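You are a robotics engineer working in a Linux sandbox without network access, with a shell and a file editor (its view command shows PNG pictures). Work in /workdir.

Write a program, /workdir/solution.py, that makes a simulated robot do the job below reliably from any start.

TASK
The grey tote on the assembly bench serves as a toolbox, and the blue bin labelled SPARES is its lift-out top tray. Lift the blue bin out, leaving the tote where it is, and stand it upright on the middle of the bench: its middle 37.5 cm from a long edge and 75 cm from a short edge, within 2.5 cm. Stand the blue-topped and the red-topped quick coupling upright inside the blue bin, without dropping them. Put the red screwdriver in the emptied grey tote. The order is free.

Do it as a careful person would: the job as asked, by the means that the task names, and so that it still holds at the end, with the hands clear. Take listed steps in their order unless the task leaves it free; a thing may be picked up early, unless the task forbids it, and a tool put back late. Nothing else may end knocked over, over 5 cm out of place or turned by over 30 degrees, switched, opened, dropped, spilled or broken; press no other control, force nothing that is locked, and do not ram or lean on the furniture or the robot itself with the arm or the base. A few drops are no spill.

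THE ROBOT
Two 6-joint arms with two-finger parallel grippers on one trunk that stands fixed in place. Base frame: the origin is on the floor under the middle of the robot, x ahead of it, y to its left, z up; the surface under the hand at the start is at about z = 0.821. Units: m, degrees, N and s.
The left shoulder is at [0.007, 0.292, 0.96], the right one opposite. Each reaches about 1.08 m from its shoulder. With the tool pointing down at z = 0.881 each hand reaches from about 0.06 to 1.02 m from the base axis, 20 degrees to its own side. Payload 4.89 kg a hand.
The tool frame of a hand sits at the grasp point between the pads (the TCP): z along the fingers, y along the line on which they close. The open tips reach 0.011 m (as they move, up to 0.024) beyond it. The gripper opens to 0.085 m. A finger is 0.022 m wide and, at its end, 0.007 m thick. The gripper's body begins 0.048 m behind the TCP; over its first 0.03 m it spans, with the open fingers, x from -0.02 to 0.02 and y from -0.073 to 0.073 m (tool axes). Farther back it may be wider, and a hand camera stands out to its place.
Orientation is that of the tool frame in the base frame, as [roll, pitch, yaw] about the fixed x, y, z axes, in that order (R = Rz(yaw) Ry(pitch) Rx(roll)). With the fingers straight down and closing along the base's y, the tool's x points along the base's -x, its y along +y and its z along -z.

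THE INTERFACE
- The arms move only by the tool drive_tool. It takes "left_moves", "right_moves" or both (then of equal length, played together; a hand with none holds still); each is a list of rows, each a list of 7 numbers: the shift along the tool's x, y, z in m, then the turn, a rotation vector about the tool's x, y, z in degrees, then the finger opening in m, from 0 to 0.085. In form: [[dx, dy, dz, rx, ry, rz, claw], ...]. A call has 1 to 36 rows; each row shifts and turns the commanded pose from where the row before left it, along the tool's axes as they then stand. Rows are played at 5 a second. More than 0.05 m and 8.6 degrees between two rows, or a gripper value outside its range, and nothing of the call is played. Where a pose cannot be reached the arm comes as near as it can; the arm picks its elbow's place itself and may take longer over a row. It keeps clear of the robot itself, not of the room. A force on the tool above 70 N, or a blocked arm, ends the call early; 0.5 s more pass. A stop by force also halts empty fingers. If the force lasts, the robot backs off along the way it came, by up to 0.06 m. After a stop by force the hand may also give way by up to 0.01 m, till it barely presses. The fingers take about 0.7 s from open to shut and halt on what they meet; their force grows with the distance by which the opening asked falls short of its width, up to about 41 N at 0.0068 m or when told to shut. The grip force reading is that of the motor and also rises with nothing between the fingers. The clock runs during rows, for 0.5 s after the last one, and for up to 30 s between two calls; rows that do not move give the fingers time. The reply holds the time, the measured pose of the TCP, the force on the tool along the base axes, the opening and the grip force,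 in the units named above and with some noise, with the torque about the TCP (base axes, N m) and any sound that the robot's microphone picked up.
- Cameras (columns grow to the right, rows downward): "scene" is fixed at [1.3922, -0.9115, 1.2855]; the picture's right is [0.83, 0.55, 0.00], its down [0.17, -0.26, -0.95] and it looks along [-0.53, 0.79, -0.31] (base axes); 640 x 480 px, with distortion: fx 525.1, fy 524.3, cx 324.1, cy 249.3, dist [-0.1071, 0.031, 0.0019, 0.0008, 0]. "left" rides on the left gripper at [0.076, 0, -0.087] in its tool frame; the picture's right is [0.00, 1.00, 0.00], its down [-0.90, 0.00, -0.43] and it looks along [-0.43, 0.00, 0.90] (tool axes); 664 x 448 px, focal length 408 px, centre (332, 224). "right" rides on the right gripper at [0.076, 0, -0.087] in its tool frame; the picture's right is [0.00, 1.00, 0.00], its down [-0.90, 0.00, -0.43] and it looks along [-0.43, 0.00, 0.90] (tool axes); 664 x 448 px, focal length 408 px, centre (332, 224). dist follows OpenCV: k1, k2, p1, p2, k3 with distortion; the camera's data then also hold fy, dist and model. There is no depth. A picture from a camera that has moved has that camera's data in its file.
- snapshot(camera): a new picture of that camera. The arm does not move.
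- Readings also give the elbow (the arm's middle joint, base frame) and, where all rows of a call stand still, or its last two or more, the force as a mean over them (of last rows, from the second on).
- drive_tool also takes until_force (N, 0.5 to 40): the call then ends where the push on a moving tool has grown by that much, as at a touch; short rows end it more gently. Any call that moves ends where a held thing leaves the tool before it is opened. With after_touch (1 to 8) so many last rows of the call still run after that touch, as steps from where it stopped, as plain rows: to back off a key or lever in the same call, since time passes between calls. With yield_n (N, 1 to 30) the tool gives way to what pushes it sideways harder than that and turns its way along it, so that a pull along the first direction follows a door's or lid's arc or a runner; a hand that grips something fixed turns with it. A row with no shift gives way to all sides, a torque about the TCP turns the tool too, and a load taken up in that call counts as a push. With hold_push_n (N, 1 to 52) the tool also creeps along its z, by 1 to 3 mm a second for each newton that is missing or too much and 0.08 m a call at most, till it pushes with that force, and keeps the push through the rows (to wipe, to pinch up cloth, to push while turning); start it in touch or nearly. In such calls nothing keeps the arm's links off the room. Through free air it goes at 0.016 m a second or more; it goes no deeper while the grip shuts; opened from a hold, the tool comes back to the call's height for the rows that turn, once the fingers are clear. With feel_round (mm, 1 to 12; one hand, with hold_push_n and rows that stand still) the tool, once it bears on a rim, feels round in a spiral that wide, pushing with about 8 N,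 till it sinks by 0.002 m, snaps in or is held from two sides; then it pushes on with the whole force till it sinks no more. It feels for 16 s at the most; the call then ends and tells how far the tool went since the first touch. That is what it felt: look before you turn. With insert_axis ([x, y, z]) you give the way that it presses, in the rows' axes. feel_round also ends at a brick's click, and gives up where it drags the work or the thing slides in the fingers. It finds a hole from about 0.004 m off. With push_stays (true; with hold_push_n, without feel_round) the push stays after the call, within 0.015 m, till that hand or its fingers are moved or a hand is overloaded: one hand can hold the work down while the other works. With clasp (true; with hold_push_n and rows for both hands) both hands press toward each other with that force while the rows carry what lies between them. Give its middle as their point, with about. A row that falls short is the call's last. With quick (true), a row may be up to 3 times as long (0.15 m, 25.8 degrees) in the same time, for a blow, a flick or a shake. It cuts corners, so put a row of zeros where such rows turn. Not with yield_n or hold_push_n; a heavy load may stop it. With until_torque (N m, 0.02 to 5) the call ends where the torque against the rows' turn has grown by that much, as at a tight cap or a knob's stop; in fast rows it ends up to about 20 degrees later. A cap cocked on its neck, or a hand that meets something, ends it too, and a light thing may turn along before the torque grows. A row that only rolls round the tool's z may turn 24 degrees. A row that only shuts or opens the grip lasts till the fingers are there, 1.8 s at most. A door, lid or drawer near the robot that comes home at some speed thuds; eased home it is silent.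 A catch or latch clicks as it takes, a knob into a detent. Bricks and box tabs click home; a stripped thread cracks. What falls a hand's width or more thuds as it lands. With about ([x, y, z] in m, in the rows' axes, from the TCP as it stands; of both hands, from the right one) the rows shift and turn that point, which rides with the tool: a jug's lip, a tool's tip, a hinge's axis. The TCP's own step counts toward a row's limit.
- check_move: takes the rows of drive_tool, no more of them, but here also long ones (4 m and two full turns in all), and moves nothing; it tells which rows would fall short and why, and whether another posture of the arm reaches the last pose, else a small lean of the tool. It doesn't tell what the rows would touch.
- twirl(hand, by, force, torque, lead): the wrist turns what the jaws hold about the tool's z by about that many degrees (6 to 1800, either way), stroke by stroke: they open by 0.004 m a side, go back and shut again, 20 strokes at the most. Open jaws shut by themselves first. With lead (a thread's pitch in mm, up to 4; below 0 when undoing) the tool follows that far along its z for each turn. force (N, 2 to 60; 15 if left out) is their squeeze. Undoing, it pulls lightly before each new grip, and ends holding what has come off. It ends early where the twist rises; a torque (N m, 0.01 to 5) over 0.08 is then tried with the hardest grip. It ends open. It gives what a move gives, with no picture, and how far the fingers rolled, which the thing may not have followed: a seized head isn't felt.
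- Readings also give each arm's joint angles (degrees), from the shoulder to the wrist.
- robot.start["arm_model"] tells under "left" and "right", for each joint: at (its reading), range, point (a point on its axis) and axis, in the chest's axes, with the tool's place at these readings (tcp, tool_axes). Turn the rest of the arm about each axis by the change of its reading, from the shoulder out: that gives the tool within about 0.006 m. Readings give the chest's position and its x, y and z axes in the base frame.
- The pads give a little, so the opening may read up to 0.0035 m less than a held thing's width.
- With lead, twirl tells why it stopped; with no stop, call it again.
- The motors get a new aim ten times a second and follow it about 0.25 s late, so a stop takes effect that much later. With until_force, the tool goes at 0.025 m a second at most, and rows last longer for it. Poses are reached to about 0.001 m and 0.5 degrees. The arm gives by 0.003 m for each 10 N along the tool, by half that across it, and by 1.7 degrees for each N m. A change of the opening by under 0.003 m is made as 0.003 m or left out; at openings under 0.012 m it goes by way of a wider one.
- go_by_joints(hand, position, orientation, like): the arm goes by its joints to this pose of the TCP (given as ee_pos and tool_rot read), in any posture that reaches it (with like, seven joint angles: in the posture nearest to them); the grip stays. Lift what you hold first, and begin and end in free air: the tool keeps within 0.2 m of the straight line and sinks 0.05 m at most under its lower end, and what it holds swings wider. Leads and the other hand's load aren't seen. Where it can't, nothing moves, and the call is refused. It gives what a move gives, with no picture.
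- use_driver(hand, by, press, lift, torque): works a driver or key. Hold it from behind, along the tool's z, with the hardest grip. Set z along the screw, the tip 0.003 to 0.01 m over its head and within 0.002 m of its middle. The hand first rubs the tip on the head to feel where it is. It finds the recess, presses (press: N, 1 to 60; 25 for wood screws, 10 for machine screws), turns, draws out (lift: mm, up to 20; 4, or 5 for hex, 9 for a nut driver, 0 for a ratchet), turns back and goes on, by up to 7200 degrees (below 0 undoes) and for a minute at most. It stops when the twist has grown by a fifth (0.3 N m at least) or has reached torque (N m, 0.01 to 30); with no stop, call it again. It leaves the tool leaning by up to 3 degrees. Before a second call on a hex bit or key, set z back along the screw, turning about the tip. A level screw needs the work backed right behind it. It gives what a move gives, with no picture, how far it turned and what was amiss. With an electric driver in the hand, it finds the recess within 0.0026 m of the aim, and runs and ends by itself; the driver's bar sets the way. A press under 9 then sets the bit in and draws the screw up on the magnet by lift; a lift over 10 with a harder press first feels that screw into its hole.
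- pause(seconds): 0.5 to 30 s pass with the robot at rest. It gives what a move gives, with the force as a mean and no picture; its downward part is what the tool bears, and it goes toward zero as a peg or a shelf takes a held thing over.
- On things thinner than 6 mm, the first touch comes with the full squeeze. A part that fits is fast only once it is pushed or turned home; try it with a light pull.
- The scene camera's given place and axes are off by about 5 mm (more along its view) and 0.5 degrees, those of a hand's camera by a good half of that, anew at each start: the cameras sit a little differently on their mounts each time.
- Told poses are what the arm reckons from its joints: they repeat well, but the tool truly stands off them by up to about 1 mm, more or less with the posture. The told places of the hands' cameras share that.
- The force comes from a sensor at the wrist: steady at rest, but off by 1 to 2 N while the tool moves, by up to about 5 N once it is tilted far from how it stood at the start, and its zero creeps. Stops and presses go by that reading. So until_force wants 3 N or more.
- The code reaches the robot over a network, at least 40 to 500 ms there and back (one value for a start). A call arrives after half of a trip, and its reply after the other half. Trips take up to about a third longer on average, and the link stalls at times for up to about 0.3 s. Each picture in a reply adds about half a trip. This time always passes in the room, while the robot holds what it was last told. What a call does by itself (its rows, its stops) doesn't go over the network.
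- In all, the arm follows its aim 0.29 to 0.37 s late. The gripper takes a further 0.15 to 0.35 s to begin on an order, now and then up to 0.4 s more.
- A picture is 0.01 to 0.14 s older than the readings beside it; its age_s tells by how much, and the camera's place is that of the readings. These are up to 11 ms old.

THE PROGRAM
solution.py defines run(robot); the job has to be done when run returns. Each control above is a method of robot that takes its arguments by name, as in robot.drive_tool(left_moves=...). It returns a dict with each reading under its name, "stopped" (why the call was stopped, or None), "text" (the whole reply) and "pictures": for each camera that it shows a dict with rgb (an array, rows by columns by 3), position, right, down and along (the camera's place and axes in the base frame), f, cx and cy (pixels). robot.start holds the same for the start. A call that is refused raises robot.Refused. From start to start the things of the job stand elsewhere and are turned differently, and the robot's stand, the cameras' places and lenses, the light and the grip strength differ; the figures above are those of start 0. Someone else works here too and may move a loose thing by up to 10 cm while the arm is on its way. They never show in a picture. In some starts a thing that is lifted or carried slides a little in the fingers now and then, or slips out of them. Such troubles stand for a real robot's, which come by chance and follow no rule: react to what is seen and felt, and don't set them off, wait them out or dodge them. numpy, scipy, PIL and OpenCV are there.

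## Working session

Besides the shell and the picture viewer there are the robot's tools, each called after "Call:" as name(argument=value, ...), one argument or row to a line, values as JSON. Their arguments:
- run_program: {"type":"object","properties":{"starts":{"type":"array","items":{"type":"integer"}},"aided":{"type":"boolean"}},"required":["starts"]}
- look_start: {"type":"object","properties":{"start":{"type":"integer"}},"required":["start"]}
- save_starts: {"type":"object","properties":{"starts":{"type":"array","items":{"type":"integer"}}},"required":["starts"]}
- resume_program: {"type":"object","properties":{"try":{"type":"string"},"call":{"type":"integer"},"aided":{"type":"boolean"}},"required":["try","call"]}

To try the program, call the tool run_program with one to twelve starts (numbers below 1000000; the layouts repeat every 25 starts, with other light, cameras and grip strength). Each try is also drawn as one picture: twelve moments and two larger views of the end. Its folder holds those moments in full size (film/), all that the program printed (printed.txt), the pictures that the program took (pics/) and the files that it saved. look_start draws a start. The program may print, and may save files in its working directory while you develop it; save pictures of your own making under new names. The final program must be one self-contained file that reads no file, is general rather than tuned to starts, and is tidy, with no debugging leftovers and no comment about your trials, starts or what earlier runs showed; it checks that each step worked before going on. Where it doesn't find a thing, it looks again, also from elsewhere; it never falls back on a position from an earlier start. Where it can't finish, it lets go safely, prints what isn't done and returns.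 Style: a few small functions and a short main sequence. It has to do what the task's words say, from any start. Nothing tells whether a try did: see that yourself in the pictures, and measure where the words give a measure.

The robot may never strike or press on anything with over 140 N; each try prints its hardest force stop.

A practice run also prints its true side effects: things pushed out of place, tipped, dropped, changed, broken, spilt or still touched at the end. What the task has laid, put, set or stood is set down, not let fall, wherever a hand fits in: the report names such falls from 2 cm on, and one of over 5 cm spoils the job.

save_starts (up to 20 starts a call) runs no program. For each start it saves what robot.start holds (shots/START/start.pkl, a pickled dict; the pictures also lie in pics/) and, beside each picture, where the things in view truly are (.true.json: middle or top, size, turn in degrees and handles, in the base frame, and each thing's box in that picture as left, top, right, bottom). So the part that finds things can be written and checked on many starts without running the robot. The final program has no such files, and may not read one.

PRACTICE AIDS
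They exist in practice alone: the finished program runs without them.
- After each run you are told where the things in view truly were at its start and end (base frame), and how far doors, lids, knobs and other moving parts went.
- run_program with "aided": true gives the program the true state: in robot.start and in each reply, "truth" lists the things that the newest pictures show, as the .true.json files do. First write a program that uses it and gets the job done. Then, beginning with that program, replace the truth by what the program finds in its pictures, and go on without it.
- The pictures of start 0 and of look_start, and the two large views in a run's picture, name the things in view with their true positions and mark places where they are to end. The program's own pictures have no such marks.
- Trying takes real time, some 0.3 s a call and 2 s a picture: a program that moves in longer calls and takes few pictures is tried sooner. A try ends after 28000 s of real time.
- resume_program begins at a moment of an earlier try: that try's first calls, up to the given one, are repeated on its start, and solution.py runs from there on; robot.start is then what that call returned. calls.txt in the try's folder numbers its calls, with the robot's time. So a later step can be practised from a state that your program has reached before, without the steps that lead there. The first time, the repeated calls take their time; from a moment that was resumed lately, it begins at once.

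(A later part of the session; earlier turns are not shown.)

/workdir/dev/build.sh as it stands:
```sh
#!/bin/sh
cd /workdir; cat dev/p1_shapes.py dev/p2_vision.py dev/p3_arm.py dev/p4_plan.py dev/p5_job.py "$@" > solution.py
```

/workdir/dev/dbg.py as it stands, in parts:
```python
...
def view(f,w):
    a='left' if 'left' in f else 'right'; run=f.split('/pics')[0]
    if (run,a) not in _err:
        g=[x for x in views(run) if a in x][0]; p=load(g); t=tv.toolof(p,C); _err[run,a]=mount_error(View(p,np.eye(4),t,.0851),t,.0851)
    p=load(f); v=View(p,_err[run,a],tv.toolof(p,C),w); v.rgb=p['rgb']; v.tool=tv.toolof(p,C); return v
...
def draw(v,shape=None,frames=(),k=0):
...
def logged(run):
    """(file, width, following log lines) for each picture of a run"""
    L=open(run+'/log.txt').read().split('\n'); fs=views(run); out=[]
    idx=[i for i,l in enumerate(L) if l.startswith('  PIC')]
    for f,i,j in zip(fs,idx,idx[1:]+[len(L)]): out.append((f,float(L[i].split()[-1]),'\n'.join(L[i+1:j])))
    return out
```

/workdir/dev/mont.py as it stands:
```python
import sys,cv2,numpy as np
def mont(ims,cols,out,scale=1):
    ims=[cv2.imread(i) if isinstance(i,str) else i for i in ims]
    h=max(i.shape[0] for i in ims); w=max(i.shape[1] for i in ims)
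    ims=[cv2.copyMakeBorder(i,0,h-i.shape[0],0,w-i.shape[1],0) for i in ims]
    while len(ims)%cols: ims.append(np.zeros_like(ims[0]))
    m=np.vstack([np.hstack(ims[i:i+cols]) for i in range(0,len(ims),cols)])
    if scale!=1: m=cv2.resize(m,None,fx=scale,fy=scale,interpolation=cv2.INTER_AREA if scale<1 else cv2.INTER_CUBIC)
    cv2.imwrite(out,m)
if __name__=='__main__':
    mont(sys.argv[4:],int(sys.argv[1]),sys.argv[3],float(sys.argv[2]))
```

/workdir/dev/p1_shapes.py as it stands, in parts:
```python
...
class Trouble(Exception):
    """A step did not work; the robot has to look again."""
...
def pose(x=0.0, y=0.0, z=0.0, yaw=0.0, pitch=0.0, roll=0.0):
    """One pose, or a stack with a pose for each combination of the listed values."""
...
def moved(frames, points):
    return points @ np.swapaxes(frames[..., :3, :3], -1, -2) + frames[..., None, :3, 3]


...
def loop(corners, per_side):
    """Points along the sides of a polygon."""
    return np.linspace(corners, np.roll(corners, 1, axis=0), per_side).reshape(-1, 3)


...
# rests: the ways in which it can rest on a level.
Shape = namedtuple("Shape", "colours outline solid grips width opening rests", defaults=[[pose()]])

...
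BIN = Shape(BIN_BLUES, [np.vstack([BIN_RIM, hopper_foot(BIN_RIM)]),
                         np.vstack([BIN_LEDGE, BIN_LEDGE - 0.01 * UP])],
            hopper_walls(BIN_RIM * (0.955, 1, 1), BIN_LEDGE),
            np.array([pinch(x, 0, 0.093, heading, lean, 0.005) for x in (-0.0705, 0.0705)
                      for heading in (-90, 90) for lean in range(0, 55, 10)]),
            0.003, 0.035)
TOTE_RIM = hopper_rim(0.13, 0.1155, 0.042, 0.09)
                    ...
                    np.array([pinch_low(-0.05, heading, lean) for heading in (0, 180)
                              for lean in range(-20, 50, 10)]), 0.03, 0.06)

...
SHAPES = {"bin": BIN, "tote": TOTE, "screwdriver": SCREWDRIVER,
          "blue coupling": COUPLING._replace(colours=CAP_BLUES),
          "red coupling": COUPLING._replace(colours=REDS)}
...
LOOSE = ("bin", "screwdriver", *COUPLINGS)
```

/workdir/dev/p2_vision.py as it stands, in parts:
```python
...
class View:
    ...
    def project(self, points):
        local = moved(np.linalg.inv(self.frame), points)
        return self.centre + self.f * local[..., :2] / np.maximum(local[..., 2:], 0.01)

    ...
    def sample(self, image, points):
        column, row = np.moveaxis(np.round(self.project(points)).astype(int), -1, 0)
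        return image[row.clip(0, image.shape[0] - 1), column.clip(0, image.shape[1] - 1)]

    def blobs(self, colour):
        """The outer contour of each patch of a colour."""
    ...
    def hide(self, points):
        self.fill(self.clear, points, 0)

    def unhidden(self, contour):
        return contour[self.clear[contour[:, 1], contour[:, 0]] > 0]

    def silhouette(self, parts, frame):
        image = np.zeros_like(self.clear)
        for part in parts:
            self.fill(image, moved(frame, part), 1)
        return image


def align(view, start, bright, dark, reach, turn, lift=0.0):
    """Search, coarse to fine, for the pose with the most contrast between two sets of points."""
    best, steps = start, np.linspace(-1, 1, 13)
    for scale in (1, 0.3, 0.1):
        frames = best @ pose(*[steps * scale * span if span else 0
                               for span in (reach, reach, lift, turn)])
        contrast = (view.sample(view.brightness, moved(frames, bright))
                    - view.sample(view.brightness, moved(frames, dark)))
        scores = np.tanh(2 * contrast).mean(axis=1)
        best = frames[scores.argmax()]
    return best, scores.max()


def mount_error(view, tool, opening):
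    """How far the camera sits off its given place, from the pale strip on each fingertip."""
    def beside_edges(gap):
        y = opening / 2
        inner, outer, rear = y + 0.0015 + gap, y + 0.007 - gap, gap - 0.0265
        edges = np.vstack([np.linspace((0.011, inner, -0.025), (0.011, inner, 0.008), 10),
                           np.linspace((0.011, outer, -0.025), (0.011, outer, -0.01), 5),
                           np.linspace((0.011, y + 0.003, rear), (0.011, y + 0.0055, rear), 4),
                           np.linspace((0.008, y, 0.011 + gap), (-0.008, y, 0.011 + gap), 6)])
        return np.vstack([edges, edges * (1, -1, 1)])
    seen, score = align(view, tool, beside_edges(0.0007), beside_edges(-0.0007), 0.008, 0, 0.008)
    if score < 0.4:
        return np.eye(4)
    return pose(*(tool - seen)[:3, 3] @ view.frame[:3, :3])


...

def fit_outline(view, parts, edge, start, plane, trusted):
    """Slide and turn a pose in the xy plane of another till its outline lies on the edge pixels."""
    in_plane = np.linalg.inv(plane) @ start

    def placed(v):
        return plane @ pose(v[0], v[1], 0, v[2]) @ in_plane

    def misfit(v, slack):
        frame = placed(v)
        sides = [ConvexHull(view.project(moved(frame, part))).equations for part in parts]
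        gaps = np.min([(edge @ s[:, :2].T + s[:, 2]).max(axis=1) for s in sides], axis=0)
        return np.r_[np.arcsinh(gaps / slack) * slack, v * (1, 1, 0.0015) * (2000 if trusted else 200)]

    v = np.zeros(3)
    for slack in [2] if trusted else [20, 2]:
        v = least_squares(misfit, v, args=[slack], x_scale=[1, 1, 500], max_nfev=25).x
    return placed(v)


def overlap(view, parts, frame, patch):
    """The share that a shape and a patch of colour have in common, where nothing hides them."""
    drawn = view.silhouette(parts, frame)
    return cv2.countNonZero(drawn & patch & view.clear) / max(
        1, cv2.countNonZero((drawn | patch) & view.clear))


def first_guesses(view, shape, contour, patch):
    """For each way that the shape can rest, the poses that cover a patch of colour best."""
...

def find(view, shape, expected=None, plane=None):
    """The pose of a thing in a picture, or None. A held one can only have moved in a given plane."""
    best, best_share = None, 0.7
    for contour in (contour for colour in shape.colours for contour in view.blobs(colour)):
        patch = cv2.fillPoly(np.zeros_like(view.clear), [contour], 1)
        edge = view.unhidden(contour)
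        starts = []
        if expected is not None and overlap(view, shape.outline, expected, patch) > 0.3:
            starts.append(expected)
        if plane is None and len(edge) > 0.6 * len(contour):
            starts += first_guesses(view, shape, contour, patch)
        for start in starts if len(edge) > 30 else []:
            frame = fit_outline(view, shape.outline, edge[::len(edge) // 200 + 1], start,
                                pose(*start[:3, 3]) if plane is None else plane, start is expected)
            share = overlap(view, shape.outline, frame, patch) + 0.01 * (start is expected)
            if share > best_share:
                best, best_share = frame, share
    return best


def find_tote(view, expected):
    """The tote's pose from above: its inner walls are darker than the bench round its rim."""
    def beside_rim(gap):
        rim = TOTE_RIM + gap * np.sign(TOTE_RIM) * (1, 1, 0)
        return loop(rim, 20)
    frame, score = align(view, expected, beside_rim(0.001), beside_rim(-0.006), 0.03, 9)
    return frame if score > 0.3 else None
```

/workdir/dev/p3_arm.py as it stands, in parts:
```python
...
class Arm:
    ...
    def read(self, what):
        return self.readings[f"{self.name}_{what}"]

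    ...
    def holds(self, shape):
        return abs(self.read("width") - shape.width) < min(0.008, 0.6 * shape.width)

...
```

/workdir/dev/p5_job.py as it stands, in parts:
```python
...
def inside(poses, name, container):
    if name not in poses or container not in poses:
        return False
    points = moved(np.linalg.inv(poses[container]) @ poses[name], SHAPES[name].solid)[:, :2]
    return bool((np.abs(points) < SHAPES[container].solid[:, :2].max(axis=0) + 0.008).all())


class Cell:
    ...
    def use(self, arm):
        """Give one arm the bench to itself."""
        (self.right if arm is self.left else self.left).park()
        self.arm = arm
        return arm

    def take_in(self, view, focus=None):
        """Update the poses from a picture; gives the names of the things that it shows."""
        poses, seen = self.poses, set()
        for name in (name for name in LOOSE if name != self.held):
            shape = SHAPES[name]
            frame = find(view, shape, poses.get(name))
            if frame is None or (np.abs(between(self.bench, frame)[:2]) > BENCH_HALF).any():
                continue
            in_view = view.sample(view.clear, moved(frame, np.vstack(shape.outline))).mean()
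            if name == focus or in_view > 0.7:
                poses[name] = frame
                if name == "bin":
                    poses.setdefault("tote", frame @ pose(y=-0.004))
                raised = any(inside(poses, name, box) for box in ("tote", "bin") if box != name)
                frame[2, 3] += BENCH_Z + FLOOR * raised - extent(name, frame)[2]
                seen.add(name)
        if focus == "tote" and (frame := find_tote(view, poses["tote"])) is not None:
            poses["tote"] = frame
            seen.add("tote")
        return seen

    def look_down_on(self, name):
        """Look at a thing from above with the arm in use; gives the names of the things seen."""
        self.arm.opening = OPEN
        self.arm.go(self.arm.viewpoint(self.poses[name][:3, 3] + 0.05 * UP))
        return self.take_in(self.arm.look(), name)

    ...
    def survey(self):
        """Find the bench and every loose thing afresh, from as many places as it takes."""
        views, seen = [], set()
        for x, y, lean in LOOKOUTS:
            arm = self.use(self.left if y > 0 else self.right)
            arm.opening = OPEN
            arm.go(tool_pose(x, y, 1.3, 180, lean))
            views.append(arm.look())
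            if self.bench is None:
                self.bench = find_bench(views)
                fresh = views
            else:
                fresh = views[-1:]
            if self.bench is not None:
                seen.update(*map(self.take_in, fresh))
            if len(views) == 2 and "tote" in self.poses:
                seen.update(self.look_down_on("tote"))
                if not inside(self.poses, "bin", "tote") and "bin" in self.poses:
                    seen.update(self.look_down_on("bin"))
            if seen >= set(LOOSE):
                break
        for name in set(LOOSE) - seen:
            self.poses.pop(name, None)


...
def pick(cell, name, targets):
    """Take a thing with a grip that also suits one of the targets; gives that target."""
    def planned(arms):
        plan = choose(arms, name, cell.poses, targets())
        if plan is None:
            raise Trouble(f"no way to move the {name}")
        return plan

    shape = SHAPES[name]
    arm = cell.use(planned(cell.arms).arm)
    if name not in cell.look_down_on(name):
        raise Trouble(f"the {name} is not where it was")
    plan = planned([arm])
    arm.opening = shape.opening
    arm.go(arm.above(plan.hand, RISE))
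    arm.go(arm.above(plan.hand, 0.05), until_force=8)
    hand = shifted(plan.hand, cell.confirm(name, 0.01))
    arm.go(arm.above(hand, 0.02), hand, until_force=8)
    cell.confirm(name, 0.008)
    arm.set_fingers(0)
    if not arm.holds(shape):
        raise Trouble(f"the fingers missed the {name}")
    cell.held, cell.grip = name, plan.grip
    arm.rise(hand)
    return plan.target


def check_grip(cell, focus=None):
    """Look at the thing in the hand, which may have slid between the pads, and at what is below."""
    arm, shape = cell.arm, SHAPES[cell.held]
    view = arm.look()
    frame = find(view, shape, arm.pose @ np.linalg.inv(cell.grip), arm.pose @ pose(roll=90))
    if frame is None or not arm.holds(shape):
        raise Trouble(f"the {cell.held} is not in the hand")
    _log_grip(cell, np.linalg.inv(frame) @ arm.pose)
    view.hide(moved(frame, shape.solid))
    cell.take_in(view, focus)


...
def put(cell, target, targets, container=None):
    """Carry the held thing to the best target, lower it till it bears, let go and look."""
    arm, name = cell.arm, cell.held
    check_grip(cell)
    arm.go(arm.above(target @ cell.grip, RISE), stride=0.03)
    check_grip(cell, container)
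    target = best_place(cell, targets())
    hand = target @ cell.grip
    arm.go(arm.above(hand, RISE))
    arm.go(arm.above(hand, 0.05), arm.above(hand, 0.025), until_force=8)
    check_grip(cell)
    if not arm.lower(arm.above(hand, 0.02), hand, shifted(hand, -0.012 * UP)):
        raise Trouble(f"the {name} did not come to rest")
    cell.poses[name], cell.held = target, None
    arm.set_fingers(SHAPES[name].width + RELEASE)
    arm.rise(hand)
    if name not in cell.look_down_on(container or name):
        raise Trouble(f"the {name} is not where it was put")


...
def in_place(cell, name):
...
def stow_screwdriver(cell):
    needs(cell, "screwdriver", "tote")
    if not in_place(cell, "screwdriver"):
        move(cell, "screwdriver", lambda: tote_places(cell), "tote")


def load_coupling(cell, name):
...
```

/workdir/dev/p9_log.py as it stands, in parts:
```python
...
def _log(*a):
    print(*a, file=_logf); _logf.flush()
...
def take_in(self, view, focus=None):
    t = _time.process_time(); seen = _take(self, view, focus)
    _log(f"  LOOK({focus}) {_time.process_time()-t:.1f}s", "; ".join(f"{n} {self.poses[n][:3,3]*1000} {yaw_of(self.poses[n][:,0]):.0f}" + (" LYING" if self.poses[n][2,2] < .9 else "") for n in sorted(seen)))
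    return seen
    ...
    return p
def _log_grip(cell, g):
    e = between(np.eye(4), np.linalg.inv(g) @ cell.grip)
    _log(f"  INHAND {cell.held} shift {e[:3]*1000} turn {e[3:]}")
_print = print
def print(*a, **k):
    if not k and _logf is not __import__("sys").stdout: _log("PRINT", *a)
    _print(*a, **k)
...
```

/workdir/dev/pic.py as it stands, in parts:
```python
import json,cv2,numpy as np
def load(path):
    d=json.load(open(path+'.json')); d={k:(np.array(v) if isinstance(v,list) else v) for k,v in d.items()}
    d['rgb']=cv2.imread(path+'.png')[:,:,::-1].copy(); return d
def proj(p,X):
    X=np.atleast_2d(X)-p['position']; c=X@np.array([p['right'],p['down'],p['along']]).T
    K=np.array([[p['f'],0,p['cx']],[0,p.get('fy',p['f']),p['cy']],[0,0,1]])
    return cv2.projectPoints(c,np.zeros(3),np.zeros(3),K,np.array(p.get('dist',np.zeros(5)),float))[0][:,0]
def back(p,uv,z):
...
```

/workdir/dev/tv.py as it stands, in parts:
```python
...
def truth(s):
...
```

View /workdir/pics/a.png

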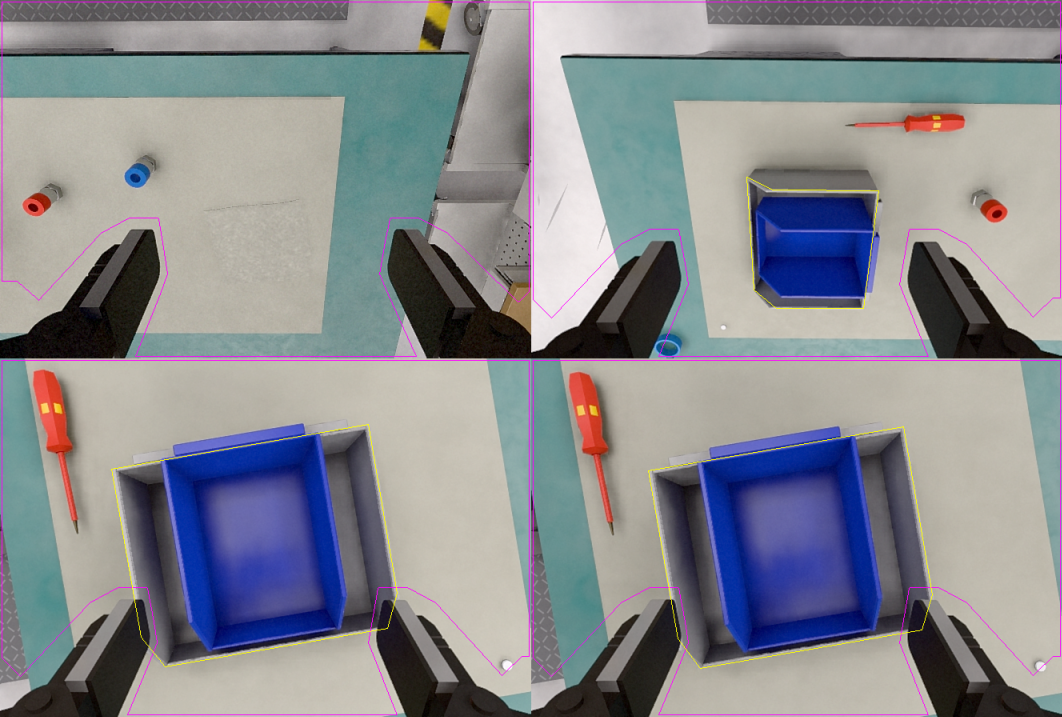

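```bash
cd /workdir && python3 - <<'E'
s=open('dev/p2_vision.py').read()
a=s.index("def find(view"); 
s=s[:a]+'''def find(view, shape, expected=None, plane=None):
    """The pose of a thing in a picture, or None. A held one can only have moved in a given plane."""
    best, best_share = None, shape.least_share
    for contour in (contour for colour in shape.colours for contour in view.blobs(colour)):
        patch = cv2.fillPoly(np.zeros_like(view.clear), [contour], 1)
        edge = view.unhidden(contour)
        if len(edge) < 30:
            continue
        fits, pixels = [], edge[::len(edge) // 200 + 1]
        if expected is not None and overlap(view, shape.outline, expected, patch) > 0.3:
            fits.append(fit_outline(view, shape.outline, pixels, expected, plane, trusted=True))
        settled = fits and overlap(view, shape.outline, fits[0], patch) > 0.92
        if plane is None and not settled and len(edge) > 0.6 * len(contour):
            guesses = [fit_outline(view, shape.outline, pixels, guess)
                       for guess in first_guesses(view, shape, contour, patch)]
            fits += [frame for frame in guesses if view.shows(shape, frame)]
        for frame in fits:
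            share = overlap(view, shape.outline, frame, patch)
            if expected is not None:
                share += 0.01 * (frame[:, 0] @ expected[:, 0])
            if share > best_share:
                best, best_share = frame, share
    return best


def find_tote(view, expected):
    """The tote's pose from above: its inner walls are darker than the bench round its rim."""
    def beside_rim(gap):
        return loop(TOTE_RIM + gap * np.sign(TOTE_RIM) * (1, 1, 0), 20)

    def search(start, outer, inner, reach, turn):
        return align(view, grey, start, beside_rim(outer), beside_rim(inner), reach, turn)

    grey = np.where((view.clear > 0) & (view.saturation < 0.55), 2.5 * view.brightness, np.nan)
    starts = expected, search(expected, 0.01, -0.012, 0.12, 30)[0]
    frame, score = max((search(start, 0.001, -0.006, 0.02, 5) for start in starts),
                       key=lambda found: found[1])
    return frame if score > 0.45 else None

'''
s=s.replace("def fit_outline(view, parts, edge, start, plane, trusted):","def fit_outline(view, parts, edge, start, plane=None, trusted=False):")
s=s.replace("    in_plane = np.linalg.inv(plane) @ start","    plane = pose(*start[:3, 3]) if plane is None else plane\n    in_plane = np.linalg.inv(plane) @ start")
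s=s.replace("def align(view, start, bright","def align(view, image, start, bright")
s=s.replace('''        contrast = (view.sample(view.brightness, moved(frames, bright))
                    - view.sample(view.brightness, moved(frames, dark)))
        scores = np.tanh(2 * contrast).mean(axis=1)''','''        contrast = view.sample(image, moved(frames, bright)) - view.sample(image, moved(frames, dark))
        scores = np.nan_to_num(np.tanh(2 * contrast)).mean(axis=1)''')
s=s.replace("    seen, score = align(view, tool, beside_edges(0.0007), beside_edges(-0.0007), 0.008, 0, 0.008)","    seen, score = align(view, view.brightness, tool, beside_edges(0.0007), beside_edges(-0.0007),\n                        0.008, 0, 0.008)")
s=s.replace('''    def silhouette(self''','''    def shows(self, shape, frame):
        return self.sample(self.clear, moved(frame, np.vstack(shape.outline))).mean() >= 0.7

    def silhouette(self''')
open('dev/p2_vision.py','w').write(s)

s=open('dev/p1_shapes.py').read()
s=s.replace('''Shape = namedtuple("Shape", "colours outline solid grips width opening rests", defaults=[[pose()]])''','''Shape = namedtuple("Shape", "colours outline solid grips width opening least_share rests",
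                   defaults=[0.76, [pose()]])''')
s=s.replace("range(-20, 50, 10)]), 0.03, 0.06)","range(-20, 50, 10)]), 0.031, 0.06, 0.62)")
open('dev/p1_shapes.py','w').write(s)

s=open('dev/p5_job.py').read()
s=s.replace('''            in_view = view.sample(view.clear, moved(frame, np.vstack(shape.outline))).mean()
            if name == focus or in_view > 0.7:''','''            if name == focus or view.shows(shape, frame):''')
s=s.replace('''            if len(views) == 2 and "tote" in self.poses:
                seen.update(self.look_down_on("tote"))
                if not inside(self.poses, "bin", "tote") and "bin" in self.poses:
                    seen.update(self.look_down_on("bin"))
            if seen >= set(LOOSE):
                break''','''            if arm is self.right and "tote" in self.poses and "tote" not in seen:
                seen.update(self.look_down_on("tote"))
                if "bin" in self.poses and not inside(self.poses, "bin", "tote"):
                    seen.update(self.look_down_on("bin"))
            if seen == set(SHAPES):
                break''')
s=s.replace('''    if frame is None or not arm.holds(shape):
        raise Trouble(f"the {cell.held} is not in the hand")
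    _log_grip(cell, np.linalg.inv(frame) @ arm.pose)
    view.hide(moved(frame, shape.solid))
    cell.take_in(view, focus)''','''    if not arm.holds(shape):
        raise Trouble(f"the {cell.held} is not in the hand")
    _log_grip(cell, None if frame is None else np.linalg.inv(frame) @ arm.pose)
    view.hide(moved(arm.pose @ np.linalg.inv(cell.grip), shape.solid))
    cell.take_in(view, focus)''')
s=s.replace("    check_grip(cell, container)\n","    check_grip(cell, \"bin\")\n")
s=s.replace('''    if not in_place(cell, "screwdriver"):
''','''    if not in_place(cell, "screwdriver"):
        cell.use(cell.right)
        cell.look_down_on("tote")
''')
open('dev/p5_job.py','w').write(s)
s=open('dev/p9_log.py').read()
s=s.replace("def _log_grip(cell, g):\n","def _log_grip(cell, g):\n    if g is None: return _log(f'  INHAND {cell.held} NONE')\n")
open('dev/p9_log.py','w').write(s)
E
dev/build.sh dev/p9_log.py; cat > dev/t17.py <<'E'
from dbg import *
rng=np.random.default_rng(0)
for run in ['runs/010_start0']+[f'runs/011_start{s}' for s in range(1,7)]:
    s=int(run.split('start')[-1])%25; T=tv.truth(s); e=pose(*T['bin']['centre'][:2],.822)@pose(y=-.0045); o=[]
    for k,(f,w,t) in enumerate(logged(run)):
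        if 'LOOK(tote)' in t and 'INHAND' not in t:
            v=view(f,w)
            for d in(.012,.07):
                g=find_tote(v,e@pose(*rng.uniform(-d,d,2),0,rng.uniform(-d,d)*200)); o.append('None' if g is None else f'{np.linalg.norm((g-e)[:2,3])*1000:.0f}')
            o.append('|')
    print(s,*o)
E
python3 dev/t17.py --offline
```

```text
0 1 1 | 1 1 | 2 2 |
1 2 2 | 2 1 |
2 3 2 | 2 2 |
3 3 None | 1 1 |
4 1 1 | 2 2 | 3 3 |
5 2 2 | 1 1 |
6 3 3 | 3 3 | 2 2 | 3 3 |
```

Call:
run_program(
  starts=[7,8,9,10,11,12,13,14],
)

```text
start 7: the program ran to its end; ended at 222 s after 101 calls; force stops 0; side effects: none; picture: runs/012_start7/film.png
truly, at the start (base frame, m): picking bin middle [0.845, -0.241, 0.882], turned 0.0 degrees; left assembly bench top [0.925, 0.05, 0.822], turned 0.0 degrees; quick coupling middle [0.778, 0.195, 0.853], turned 111.0 degrees; spares bin in trolley slot 12 top [0.845, -0.242, 0.828], turned 0.0 degrees; quick coupling middle [0.693, 0.427, 0.853], turned 173.0 degrees; insulated screwdriver middle [0.648, 0.255, 0.836], turned 66.0 degrees; kit 4417 bin top [0.845, -0.246, 0.825], turned 0.0 degrees
truly, at the end (base frame, m): picking bin middle [0.928, 0.052, 0.879], turned -25.0 degrees; left assembly bench top [0.925, 0.05, 0.822], turned 0.0 degrees; quick coupling middle [0.92, 0.06, 0.856], turned 105.0 degrees; spares bin in trolley slot 12 top [0.927, 0.051, 0.825], turned -25.0 degrees; quick coupling middle [0.926, 0.003, 0.856], turned 138.0 degrees; insulated screwdriver middle [0.846, -0.254, 0.839], turned 15.0 degrees; kit 4417 bin top [0.845, -0.246, 0.825], turned 0.0 degrees
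The job is done.

start 8: the program ran to its end; ended at 273 s after 103 calls; force stops 0; side effects: none; picture: runs/012_start8/film.png
truly, at the start (base frame, m): picking bin middle [0.826, -0.191, 0.882], turned 0.0 degrees; left assembly bench top [0.925, 0.1, 0.822], turned 0.0 degrees; quick coupling middle [0.718, 0.34, 0.853], turned 97.0 degrees; quick coupling middle [0.66, 0.504, 0.853], turned -79.0 degrees; insulated screwdriver middle [0.708, 0.089, 0.836], turned -110.0 degrees
truly, at the end (base frame, m): picking bin middle [0.927, 0.101, 0.879], turned -25.0 degrees; quick coupling middle [0.92, 0.111, 0.856], turned 82.0 degrees; quick coupling middle [0.926, 0.054, 0.856], turned -113.0 degrees; insulated screwdriver middle [0.826, -0.205, 0.839], turned -165.0 degrees; kit 4417 bin top [0.826, -0.196, 0.825], turned 0.0 degrees
truly, parts that move: top pedestal drawer slides from 0 (shut) to 450 (open) mm: 0 at the start, 0 to 0 on the way, 0 at the end
The job is done.

start 9: the program ran to its end; ended at 450 s after 201 calls; force stops 0; side effects: none; picture: runs/012_start9/film.png
truly, at the start (base frame, m): picking bin middle [0.875, -0.241, 0.882], turned 0.0 degrees; left assembly bench top [0.925, 0.1, 0.822], turned 0.0 degrees; quick coupling middle [0.695, 0.431, 0.853], turned -138.0 degrees; spares bin in trolley slot 12 top [0.875, -0.242, 0.828], turned 0.0 degrees; quick coupling middle [0.787, 0.465, 0.853], turned 177.0 degrees; insulated screwdriver middle [0.686, 0.152, 0.836], turned -139.0 degrees; kit 4417 bin top [0.875, -0.246, 0.825], turned 0.0 degrees
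truly, at the end (base frame, m): picking bin middle [0.875, -0.241, 0.882], turned 0.0 degrees; left assembly bench top [0.925, 0.1, 0.822], turned 0.0 degrees; quick coupling middle [0.695, 0.431, 0.853], turned -138.0 degrees; spares bin in trolley slot 12 top [0.875, -0.242, 0.828], turned 0.0 degrees; quick coupling middle [0.787, 0.465, 0.853], turned 177.0 degrees; insulated screwdriver middle [0.686, 0.152, 0.836], turned -139.0 degrees; kit 4417 bin top [0.875, -0.246, 0.825], turned 0.0 degrees
Trouble: the bin has moved.
Trouble: the bin has moved.
Trouble: the bin has moved.
Trouble: the bin has moved.
Trouble: the bin has moved.
Trouble: the bin has moved.
Trouble: the bin has moved.
Trouble: the bin has moved.
Trouble: the bin has moved.
Trouble: the bin has moved.
Trouble: the bin has moved.
Trouble: the bin has moved.
Not in place: bin, screwdriver, blue coupling, red coupling

start 10: the program ran to its end; ended at 405 s after 190 calls; force stops 0; side effects: none; picture: runs/012_start10/film.png
truly, at the start (base frame, m): picking bin middle [0.875, -0.263, 0.882], turned 0.0 degrees; left assembly bench top [0.925, 0.1, 0.822], turned 0.0 degrees; quick coupling middle [0.729, 0.264, 0.853], turned 139.0 degrees; spares bin in trolley slot 12 top [0.875, -0.264, 0.828], turned 0.0 degrees; quick coupling middle [0.766, 0.182, 0.853], turned -161.0 degrees; insulated screwdriver middle [0.724, -0.004, 0.836], turned 101.0 degrees; kit 4417 bin top [0.875, -0.268, 0.825], turned 0.0 degrees
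truly, at the end (base frame, m): picking bin middle [0.927, 0.104, 0.879], turned -24.0 degrees; quick coupling middle [0.919, 0.11, 0.856], turned 134.0 degrees; quick coupling middle [0.913, 0.05, 0.856], turned -174.0 degrees; insulated screwdriver middle [0.874, -0.246, 0.839], turned 165.0 degrees; kit 4417 bin top [0.875, -0.268, 0.825], turned 0.0 degrees
Trouble: no way to move the bin.
Trouble: no way to move the bin.
Trouble: no way to move the bin.
Trouble: no way to move the bin.
Trouble: no way to move the bin.
Trouble: no way to move the bin.
Trouble: no way to move the bin.
Trouble: no way to move the bin.
Trouble: the red coupling has moved.
The job is done.

start 11: the program ran to its end; ended at 288 s after 121 calls; force stops 0; side effects: none; picture: runs/012_start11/film.png
truly, at the start (base frame, m): picking bin middle [0.88, -0.241, 0.882], turned 0.0 degrees; left assembly bench top [0.975, 0.05, 0.822], turned 0.0 degrees; quick coupling middle [0.787, 0.424, 0.853], turned 19.0 degrees; spares bin in trolley slot 12 top [0.88, -0.242, 0.828], turned 0.0 degrees; quick coupling middle [0.85, 0.237, 0.853], turned 46.0 degrees; insulated screwdriver middle [0.71, 0.023, 0.836], turned -121.0 degrees; kit 4417 bin top [0.88, -0.246, 0.825], turned 0.0 degrees
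truly, at the end (base frame, m): picking bin middle [0.973, 0.054, 0.879], turned -25.0 degrees; left assembly bench top [0.975, 0.05, 0.822], turned 0.0 degrees; quick coupling middle [0.964, 0.063, 0.856], turned -5.0 degrees; spares bin in trolley slot 12 top [0.973, 0.053, 0.825], turned -25.0 degrees; quick coupling middle [0.949, 0.003, 0.856], turned 52.0 degrees; insulated screwdriver middle [0.879, -0.246, 0.839], turned -165.0 degrees; kit 4417 bin top [0.88, -0.246, 0.825], turned 0.0 degrees
truly, parts that move: top pedestal drawer slides from 0 (shut) to 450 (open) mm: 0 at the start, 0 to 0 on the way, 0 at the end
Trouble: no way to move the bin.
Trouble: no way to move the bin.
The job is done.

start 12: the program ran to its end; ended at 254 s after 101 calls; force stops 0; side effects: none; picture: runs/012_start12/film.png
truly, at the start (base frame, m): picking bin middle [0.875, -0.31, 0.882], turned 0.0 degrees; left assembly bench top [0.925, 0.05, 0.822], turned 0.0 degrees; quick coupling middle [0.93, 0.242, 0.853], turned -179.0 degrees; spares bin in trolley slot 12 top [0.875, -0.311, 0.828], turned 0.0 degrees; quick coupling middle [0.796, 0.158, 0.853], turned 44.0 degrees; insulated screwdriver middle [0.591, 0.064, 0.834], turned 108.0 degrees; kit 4417 bin top [0.875, -0.315, 0.825], turned 0.0 degrees; picking bin middle [0.875, -0.314, 0.867], turned 0.0 degrees
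truly, at the end (base frame, m): picking bin middle [0.927, 0.056, 0.879], turned -25.0 degrees; left assembly bench top [0.925, 0.05, 0.822], turned 0.0 degrees; quick coupling middle [0.921, 0.065, 0.856], turned -176.0 degrees; spares bin in trolley slot 12 top [0.926, 0.055, 0.825], turned -25.0 degrees; quick coupling middle [0.913, 0.003, 0.856], turned 30.0 degrees; insulated screwdriver middle [0.878, -0.325, 0.839], turned 15.0 degrees; kit 4417 bin top [0.875, -0.315, 0.825], turned 0.0 degrees
The job is done.

start 13: the program ran to its end; ended at 242 s after 101 calls; force stops 0; side effects: none; picture: runs/012_start13/film.png
truly, at the start (base frame, m): picking bin middle [0.937, -0.291, 0.882], turned 0.0 degrees; left assembly bench top [0.925, 0.0, 0.822], turned 0.0 degrees; quick coupling middle [0.841, 0.21, 0.853], turned 174.0 degrees; spares bin in trolley slot 12 top [0.937, -0.292, 0.828], turned 0.0 degrees; quick coupling middle [0.753, 0.384, 0.853], turned 1.0 degrees; insulated screwdriver middle [0.652, -0.055, 0.836], turned -80.0 degrees; kit 4417 bin top [0.937, -0.296, 0.825], turned 0.0 degrees
truly, at the end (base frame, m): picking bin middle [0.927, 0.008, 0.879], turned -25.0 degrees; quick coupling middle [0.919, 0.017, 0.856], turned 167.0 degrees; quick coupling middle [0.912, -0.045, 0.856], turned -44.0 degrees; insulated screwdriver middle [0.939, -0.286, 0.839], turned -15.0 degrees; kit 4417 bin top [0.937, -0.296, 0.825], turned 0.0 degrees
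The job is done.

start 14: the program ran to its end; ended at 274 s after 121 calls; force stops 0; side effects: none; picture: runs/012_start14/film.png
truly, at the start (base frame, m): picking bin middle [0.903, -0.291, 0.882], turned 0.0 degrees; left assembly bench top [0.925, 0.0, 0.822], turned 0.0 degrees; quick coupling middle [0.802, 0.083, 0.853], turned 155.0 degrees; spares bin in trolley slot 12 top [0.903, -0.292, 0.828], turned 0.0 degrees; quick coupling middle [1.077, 0.135, 0.853], turned -92.0 degrees; insulated screwdriver middle [0.722, -0.08, 0.836], turned -31.0 degrees; kit 4417 bin top [0.903, -0.296, 0.825], turned 0.0 degrees
truly, at the end (base frame, m): picking bin middle [0.927, 0.002, 0.879], turned -25.0 degrees; left assembly bench top [0.925, 0.0, 0.822], turned 0.0 degrees; quick coupling middle [0.919, 0.01, 0.856], turned 159.0 degrees; spares bin in trolley slot 12 top [0.927, 0.001, 0.825], turned -25.0 degrees; quick coupling middle [0.939, -0.041, 0.856], turned -74.0 degrees; insulated screwdriver middle [0.904, -0.286, 0.839], turned -15.0 degrees; kit 4417 bin top [0.903, -0.296, 0.825], turned 0.0 degrees
Trouble: the red coupling is not where it was.
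The job is done.
```

```bash
cd /workdir && for s in 9 10 11; do echo "== $s"; grep -v "  t[0-9]" runs/012_start$s/log.txt | cut -c1-200 | head -24; done; echo == 10b; grep -B14 -A3 "red coupling has moved" runs/012_start10/log.txt | cut -c1-200; echo == 14; grep -B14 -A3 "not where" runs/012_start14/log.txt | cut -c1-200
```

```text
== 9
  PIC 1 left w 0.0852
BENCH None
  PIC 2 right w 0.0852
BENCH [922.4  99.7 822. ] rpy[ 0.   0.  -0.2]
  LOOK(None) 0.6s blue coupling [695.4 431.9 822. ] 1; red coupling [786.9 465.3 822. ] -1; screwdriver [684.6 154.5 822. ] -138
  LOOK(None) 0.6s bin [ 875.  -243.6  825. ] -179
  PIC 3 right w 0.0852
  LOOK(tote) 0.5s bin [ 875.3 -222.8  825. ] -180; tote [ 875.3 -239.2  822. ] -180
CHOOSE bin 0.1s right score 19.7 hand [ 804.8 -219.   921.2] rpy[180. -50. -90.] roll 63 -> [922.4  99.7 822. ] rpy[  0.    0.  -28.2] roll -143
  PIC 4 right w 0.0852
  LOOK(bin) 0.2s bin [ 875.4 -220.2  822. ] -180
CHOOSE bin 0.1s right score 16.8 hand [ 804.9 -216.5  918.2] rpy[-180.   -50.   -89.9] roll 63 -> [922.4  99.7 822. ] rpy[  0.    0.  -28.2] roll -143
  PIC 5 right w 0.0356
  LOOK(bin) 0.2s bin [ 873.3 -211.4  822. ] 180
  PIC 6 right w 0.0356
  LOOK(bin) 0.2s bin [ 873.4 -195.1  822. ] -180
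PRINT Trouble: the bin has moved.
  PIC 7 left w 0.0852
  LOOK(None) 0.5s blue coupling [695.4 431.8 822. ] 1; red coupling [787.2 465.2 822. ] -1; screwdriver [684.8 154.1 822. ] -138
  PIC 8 right w 0.0852
  LOOK(None) 0.5s bin [ 874.4 -243.8  825. ] -180
  PIC 9 right w 0.0852
  LOOK(tote) 0.5s bin [ 875.1 -223.3  825. ] 180; tote [ 875.6 -239.2  822. ] -180
CHOOSE bin 0.1s right score 19.4 hand [ 804.6 -219.5  921.2] rpy[180. -50. -90.] roll 63 -> [922.4  99.7 822. ] rpy[  0.    0.  -28.2] roll -143
== 10
  PIC 1 left w 0.0852
BENCH None
  PIC 2 right w 0.0852
BENCH [925.8 102.2 822. ] rpy[0.  0.  0.1]
  LOOK(None) 1.0s blue coupling [731.  266.1 822. ] 0; red coupling [767.5 184.5 822. ] -1
  LOOK(None) 0.7s bin [ 880.7 -263.9  825. ] -179; screwdriver [724.7  -3.6 822. ] 100
  PIC 3 right w 0.0852
  LOOK(tote) 0.6s bin [ 875.2 -246.9  825. ] -180; screwdriver [724.3  -5.5 822. ] 101; tote [ 876.3 -261.9  822. ] -179
CHOOSE bin 0.1s None
PRINT Trouble: no way to move the bin.
  PIC 4 left w 0.0852
  LOOK(None) 1.0s blue coupling [731.3 266.  822. ] 0; red coupling [767.8 184.4 822. ] -1; screwdriver [725.9  -4.8 822. ] 100
  PIC 5 right w 0.0852
  LOOK(None) 0.8s bin [ 881.  -262.7  825. ] -178; screwdriver [724.5  -4.5 822. ] 100
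  PIC 6 right w 0.0852
  LOOK(tote) 0.5s bin [ 875.5 -247.   825. ] -180; tote [ 876.6 -262.6  822. ] -180
CHOOSE bin 0.1s None
PRINT Trouble: no way to move the bin.
  PIC 7 left w 0.0852
  LOOK(None) 1.1s blue coupling [730.9 265.8 822. ] 0; red coupling [767.6 184.4 822. ] -1; screwdriver [725.5  -4.  822. ] 100
  PIC 8 right w 0.0852
  LOOK(None) 0.9s bin [ 881.2 -263.3  825. ] -178; screwdriver [724.6  -3.2 822. ] 101
  PIC 9 right w 0.0852
  LOOK(tote) 0.6s bin [ 875.5 -247.4  825. ] -180; tote [ 877.3 -262.9  822. ] -180
== 11
  PIC 1 left w 0.0853
BENCH None
  PIC 2 right w 0.0853
BENCH [971.8  51.9 822. ] rpy[0.  0.  0.3]
  LOOK(None) 0.6s blue coupling [781.6 424.9 822. ] 0; red coupling [842.9 239.5 822. ] -1; screwdriver [704.3  26.9 822. ] -120
  LOOK(None) 0.7s bin [ 883.3 -240.5  825. ] -180; screwdriver [709.6  24.9 822. ] -121
  PIC 3 right w 0.0853
  LOOK(tote) 0.3s bin [ 879.1 -224.8  825. ] -180; tote [ 880.6 -240.8  822. ] -180
CHOOSE bin 0.1s None
PRINT Trouble: no way to move the bin.
  PIC 4 left w 0.0853
  LOOK(None) 0.7s blue coupling [781.3 424.7 822. ] 0; red coupling [842.7 239.3 822. ] -1; screwdriver [704.1  26.6 822. ] -121
  PIC 5 right w 0.0853
  LOOK(None) 1.0s bin [ 883.4 -241.3  825. ] -179; screwdriver [709.1  24.6 822. ] -121
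  PIC 6 right w 0.0853
  LOOK(tote) 0.3s bin [ 878.7 -226.   825. ] -180; tote [ 880.3 -240.1  822. ] 180
CHOOSE bin 0.1s None
PRINT Trouble: no way to move the bin.
  PIC 7 left w 0.0853
  LOOK(None) 0.7s blue coupling [780.9 424.9 822. ] -1; red coupling [842.3 239.5 822. ] -1; screwdriver [704.5  27.  822. ] -121
  PIC 8 right w 0.0853
  LOOK(None) 0.8s bin [ 883.1 -241.6  825. ] -180; screwdriver [709.5  25.2 822. ] -121
  PIC 9 right w 0.0853
  LOOK(tote) 0.3s bin [ 878.6 -241.   825. ] 0; tote [ 880.3 -240.8  822. ] 180
== 10b
  t274.1 l rows3 [917.9 111.  889.1] rpy[179.8 -15.  -34.8] w50.4 F[0.3 0.5 0.5]   
  t277.3 l rows12 [ 917.1  111.8 1029.1] rpy[-179.9  -14.6  -34.4] w50.4 F[0.8 0.6 0. ]   
  t278.6 l rows3 [ 910.9  114.1 1128.1] rpy[179.9 -25.1 -40.1] w85.2 F[0.6 0.6 0.7]   
  PIC 49 left w 0.0852
  LOOK(bin) 0.9s bin [926.5 101.5 822. ] -25; blue coupling [918.7 107.9 825. ] -35; red coupling [765.3 180.  822. ] -1
CHOOSE red coupling 7.2s left score 33.2 hand [763.7 182.  886.7] rpy[180.  -15.  -51.2] roll 135 -> [912.7  47.3 825. ] rpy[  0.    0.  -64.6] roll 128
  t288.4 l rows4 [ 749.5  192.7 1127. ] rpy[180.  -25.4 -40.1] w85.2 F[0.5 0.4 1.1]   
  PIC 50 left w 0.0852
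  LOOK(red coupling) 0.4s blue coupling [920.  106.7 825. ] -35; red coupling [765.  179.7 822. ] -1
CHOOSE red coupling 5.2s left score 33.2 hand [763.4 181.7 886.7] rpy[180.  -15.  -51.2] roll 135 -> [912.7  47.3 825. ] rpy[  0.    0.  -64.6] roll 128
  t295.5 l rows3 [ 763.4  182.8 1027.3] rpy[179.9 -14.9 -51.2] w70.3 F[0.5 0.2 0.7]   
  t299.9 l rows3 [763.6 182.1 936.5] rpy[179.9 -14.9 -51.1] w70.3 F[0.6 0.9 0.7] UF  
  PIC 51 left w 0.0703
  LOOK(red coupling) 0.8s red coupling [802.9 141.1 822. ] 0
PRINT Trouble: the red coupling has moved.
  t302.5 l rows3 [763.5 182.1 936.7] rpy[180.  -14.9 -51.1] w84.4 F[0.5 0.9 0.8]   
  t305.7 l rows12 [ 763.6  181.2 1076. ] rpy[180.  -14.9 -51.1] w84.4 F[0.1 0.8 0. ]   
  t309.9 l rows17 [ 579.3  419.1 1300.4] rpy[180.    0.1 180. ] w84.4 F[ 0.8 -0.1 -0.6]   
== 14
  t153.5 l rows3 [918.3  11.6 889.3] rpy[-179.8  -15.   -35.6] w49.9 F[ 1.5 -0.3  1.3]   
  t156.6 l rows12 [ 894.1   19.1 1030.7] rpy[-179.8  -15.1  -35.6] w49.9 F[1.2 0.8 1.1]   
  t158.0 l rows3 [ 901.    34.2 1124.2] rpy[179.7 -29.7 -49.9] w84.9 F[1.8 0.  1.9]   
  PIC 26 left w 0.0849
  LOOK(bin) 0.8s bin [928.    2.1 822. ] -25; blue coupling [920.6  11.1 825. ] -35; red coupling [1078.3  135.1  822. ] -2; screwdriver [ 904.6 -285.1  825. ] -15
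CHOOSE red coupling 1.9s left score 9.1 hand [1072.2  138.8  884.1] rpy[180.  -45.  -31.8] roll 159 -> [931.5 -60.4 825. ] rpy[0.  0.  4.7] roll -157
  t162.6 l rows5 [1012.3  191.  1113.8] rpy[180.  -40.3 -40. ] w84.9 F[ 2.4 -1.1  2.9]   
  PIC 27 left w 0.0849
  LOOK(red coupling) 0.7s blue coupling [920.4  10.2 825. ] -35; red coupling [1078.5  135.4  822. ] -2
CHOOSE red coupling 1.9s left score 9.2 hand [1072.5  139.1  884.1] rpy[180.  -45.  -31.8] roll 159 -> [931.5 -60.4 825. ] rpy[0.  0.  4.7] roll -157
  t166.9 l rows3 [1058.   139.6 1023.1] rpy[179.9 -44.8 -31.6] w69.9 F[2.7 0.8 2.6]   
  t171.2 l rows3 [1072.6  139.4  934.3] rpy[179.9 -44.8 -31.6] w69.9 F[ 2.2 -1.3  3.3] UF  
  PIC 28 left w 0.0699
  LOOK(red coupling) 0.1s 
PRINT Trouble: the red coupling is not where it was.
  t173.1 l rows3 [1072.6  139.4  934.6] rpy[179.9 -44.8 -31.6] w83.9 F[ 2.6 -1.3  3.3]   
  t176.2 l rows12 [1044.6  141.3 1074.4] rpy[179.9 -44.8 -31.6] w83.9 F[ 2.9 -0.8  2.4]   
  t180.9 l rows19 [ 579.4  421.2 1298.6] rpy[179.8   0.4 179.9] w83.9 F[-0.5  0.  -0.2]   
```

```bash
cd /workdir && grep -A12 "not where" runs/012_start14/log.txt | grep "LOOK\|CHOOSE" | cut -c1-200; grep "CHOOSE red" runs/012_start14/log.txt | cut -c1-200; cat > dev/t19.py <<'E'
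from dbg import *
from multiprocessing import Pool
def gaps(view,parts,frame,edge):
    sides = [ConvexHull(view.project(moved(frame, part))).equations for part in parts]
    return np.min([(edge @ s[:, :2].T + s[:, 2]).max(axis=1) for s in sides], axis=0)
def job(run):
    s=int(run.split('start')[-1])%25; T=tv.truth(s); e=pose(*T['bin']['centre'][:2],.822); o=[]
    L=logged(run)
    for k,(f,w,t) in enumerate(L[:4]):
        if 'right' not in f or w<.08: continue
        v=view(f,w); row=[]
        for flip in (0,180):
            best=None
            for col in BIN.colours:
                c=max(v.blobs(col),key=cv2.contourArea); edge=v.unhidden(c); patch=cv2.fillPoly(np.zeros_like(v.clear),[c],1)
                g=fit_outline(v,BIN.outline,edge[::len(edge)//200+1],e@pose(yaw=flip)); G=gaps(v,BIN.outline,g,edge)
                r=(overlap(v,BIN.outline,g,patch),np.minimum(abs(G),4).mean(),(abs(G)<2).mean())
                best=r if best is None else (max(best[0],r[0]),min(best[1],r[1]),max(best[2],r[2]))
            row.append(best)
        o.append(f'{s:2d} pic{k+1} iou {row[0][0]:.3f}/{row[1][0]:.3f} gap {row[0][1]:.2f}/{row[1][1]:.2f} inl {row[0][2]:.2f}/{row[1][2]:.2f}')
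    return '  |  '.join(o[:2])
if __name__=='__main__':
    with Pool() as p: print('\n'.join(p.map(job,sorted(glob.glob('runs/01[012]_start*')))))
    ims=[]
    for run,k in (('runs/012_start9',1),('runs/012_start9',2),('runs/012_start14',27)):
        f,w,t=logged(run)[k]; v=view(f,w); s=int(run.split('start')[-1]); e=pose(*tv.truth(s)['bin']['centre'][:2],.822)
        ims.append(draw(v,BIN,[e,find(v,BIN,e@pose(yaw=180))]) if s==9 else draw(v,SHAPES['red coupling'],[pose(1.077,.135,.822)]))
    mont(ims,3,'pics/a.png',.8)
E
python3 dev/t19.py --offline
```

```text
  LOOK(None) 0.3s 
  LOOK(None) 0.3s screwdriver [ 903.6 -286.2  825. ] -15
  LOOK(tote) 0.5s screwdriver [ 903.5 -288.   825. ] -15; tote [ 903.3 -294.7  822. ] 0
CHOOSE red coupling 1.9s left score 9.1 hand [1072.2  138.8  884.1] rpy[180.  -45.  -31.8] roll 159 -> [931.5 -60.4 825. ] rpy[0.  0.  4.7] roll -157
CHOOSE red coupling 1.9s left score 9.2 hand [1072.5  139.1  884.1] rpy[180.  -45.  -31.8] roll 159 -> [931.5 -60.4 825. ] rpy[0.  0.  4.7] roll -157
CHOOSE red coupling 3.5s left score 25.0 hand [1010.1  168.5  886.1] rpy[180.  -25.  -50.1] roll 135 -> [938.5 -44.3 825. ] rpy[  0.    0.  -45.5] roll 154
CHOOSE red coupling 3.6s left score 25.2 hand [1011.4  170.7  886.1] rpy[180.  -25.  -30.1] roll 156 -> [938.5 -44.3 825. ] rpy[  0.    0.  -45.5] roll 154
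 0 pic2 iou 0.968/0.907 gap 1.06/1.66 inl 0.89/0.65  |   0 pic3 iou 0.981/0.916 gap 1.17/1.92 inl 0.82/0.62
 1 pic2 iou 0.973/0.874 gap 0.96/2.06 inl 0.95/0.57  |   1 pic3 iou 0.977/0.922 gap 1.23/2.42 inl 0.81/0.43
 2 pic2 iou 0.971/0.916 gap 1.07/1.83 inl 0.89/0.65  |   2 pic3 iou 0.943/0.822 gap 1.51/1.92 inl 0.72/0.59
 3 pic2 iou 0.965/0.894 gap 1.05/2.09 inl 0.89/0.57  |   3 pic3 iou 0.979/0.967 gap 1.22/1.55 inl 0.82/0.71
 4 pic2 iou 0.970/0.903 gap 1.14/1.91 inl 0.79/0.55  |   4 pic3 iou 0.980/0.964 gap 1.15/1.70 inl 0.83/0.67
 5 pic2 iou 0.982/0.949 gap 0.76/1.11 inl 0.91/0.82  |   5 pic3 iou 0.963/0.818 gap 1.15/1.98 inl 0.83/0.56
 6 pic2 iou 0.972/0.868 gap 0.92/2.17 inl 0.94/0.56  |   6 pic3 iou 0.984/0.938 gap 0.87/2.07 inl 0.93/0.55
10 pic2 iou 0.979/0.922 gap 0.88/1.42 inl 0.88/0.75  |  10 pic3 iou 0.970/0.963 gap 1.63/1.82 inl 0.76/0.56
11 pic2 iou 0.981/0.938 gap 0.73/1.41 inl 0.99/0.76  |  11 pic3 iou 0.985/0.951 gap 0.86/2.02 inl 0.90/0.54
12 pic2 iou 0.960/0.882 gap 1.45/2.04 inl 0.77/0.58  |  12 pic3 iou 0.967/0.918 gap 1.62/2.42 inl 0.78/0.52
13 pic2 iou 0.969/0.877 gap 1.03/2.27 inl 0.91/0.48  |  13 pic3 iou 0.986/0.971 gap 0.82/1.49 inl 0.97/0.74
14 pic2 iou 0.968/0.878 gap 1.10/2.17 inl 0.90/0.54  |  14 pic3 iou 0.979/0.930 gap 1.26/2.15 inl 0.85/0.53
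 7 pic2 iou 0.976/0.925 gap 1.07/1.67 inl 0.86/0.72  |   7 pic3 iou 0.979/0.925 gap 1.34/2.48 inl 0.79/0.44
 8 pic2 iou 0.972/0.902 gap 0.90/1.54 inl 0.88/0.77  |   8 pic3 iou 0.965/0.948 gap 1.77/2.29 inl 0.74/0.50
 9 pic2 iou 0.973/0.930 gap 1.11/1.51 inl 0.85/0.75  |   9 pic3 iou 0.983/0.976 gap 0.97/1.19 inl 0.90/0.81
```

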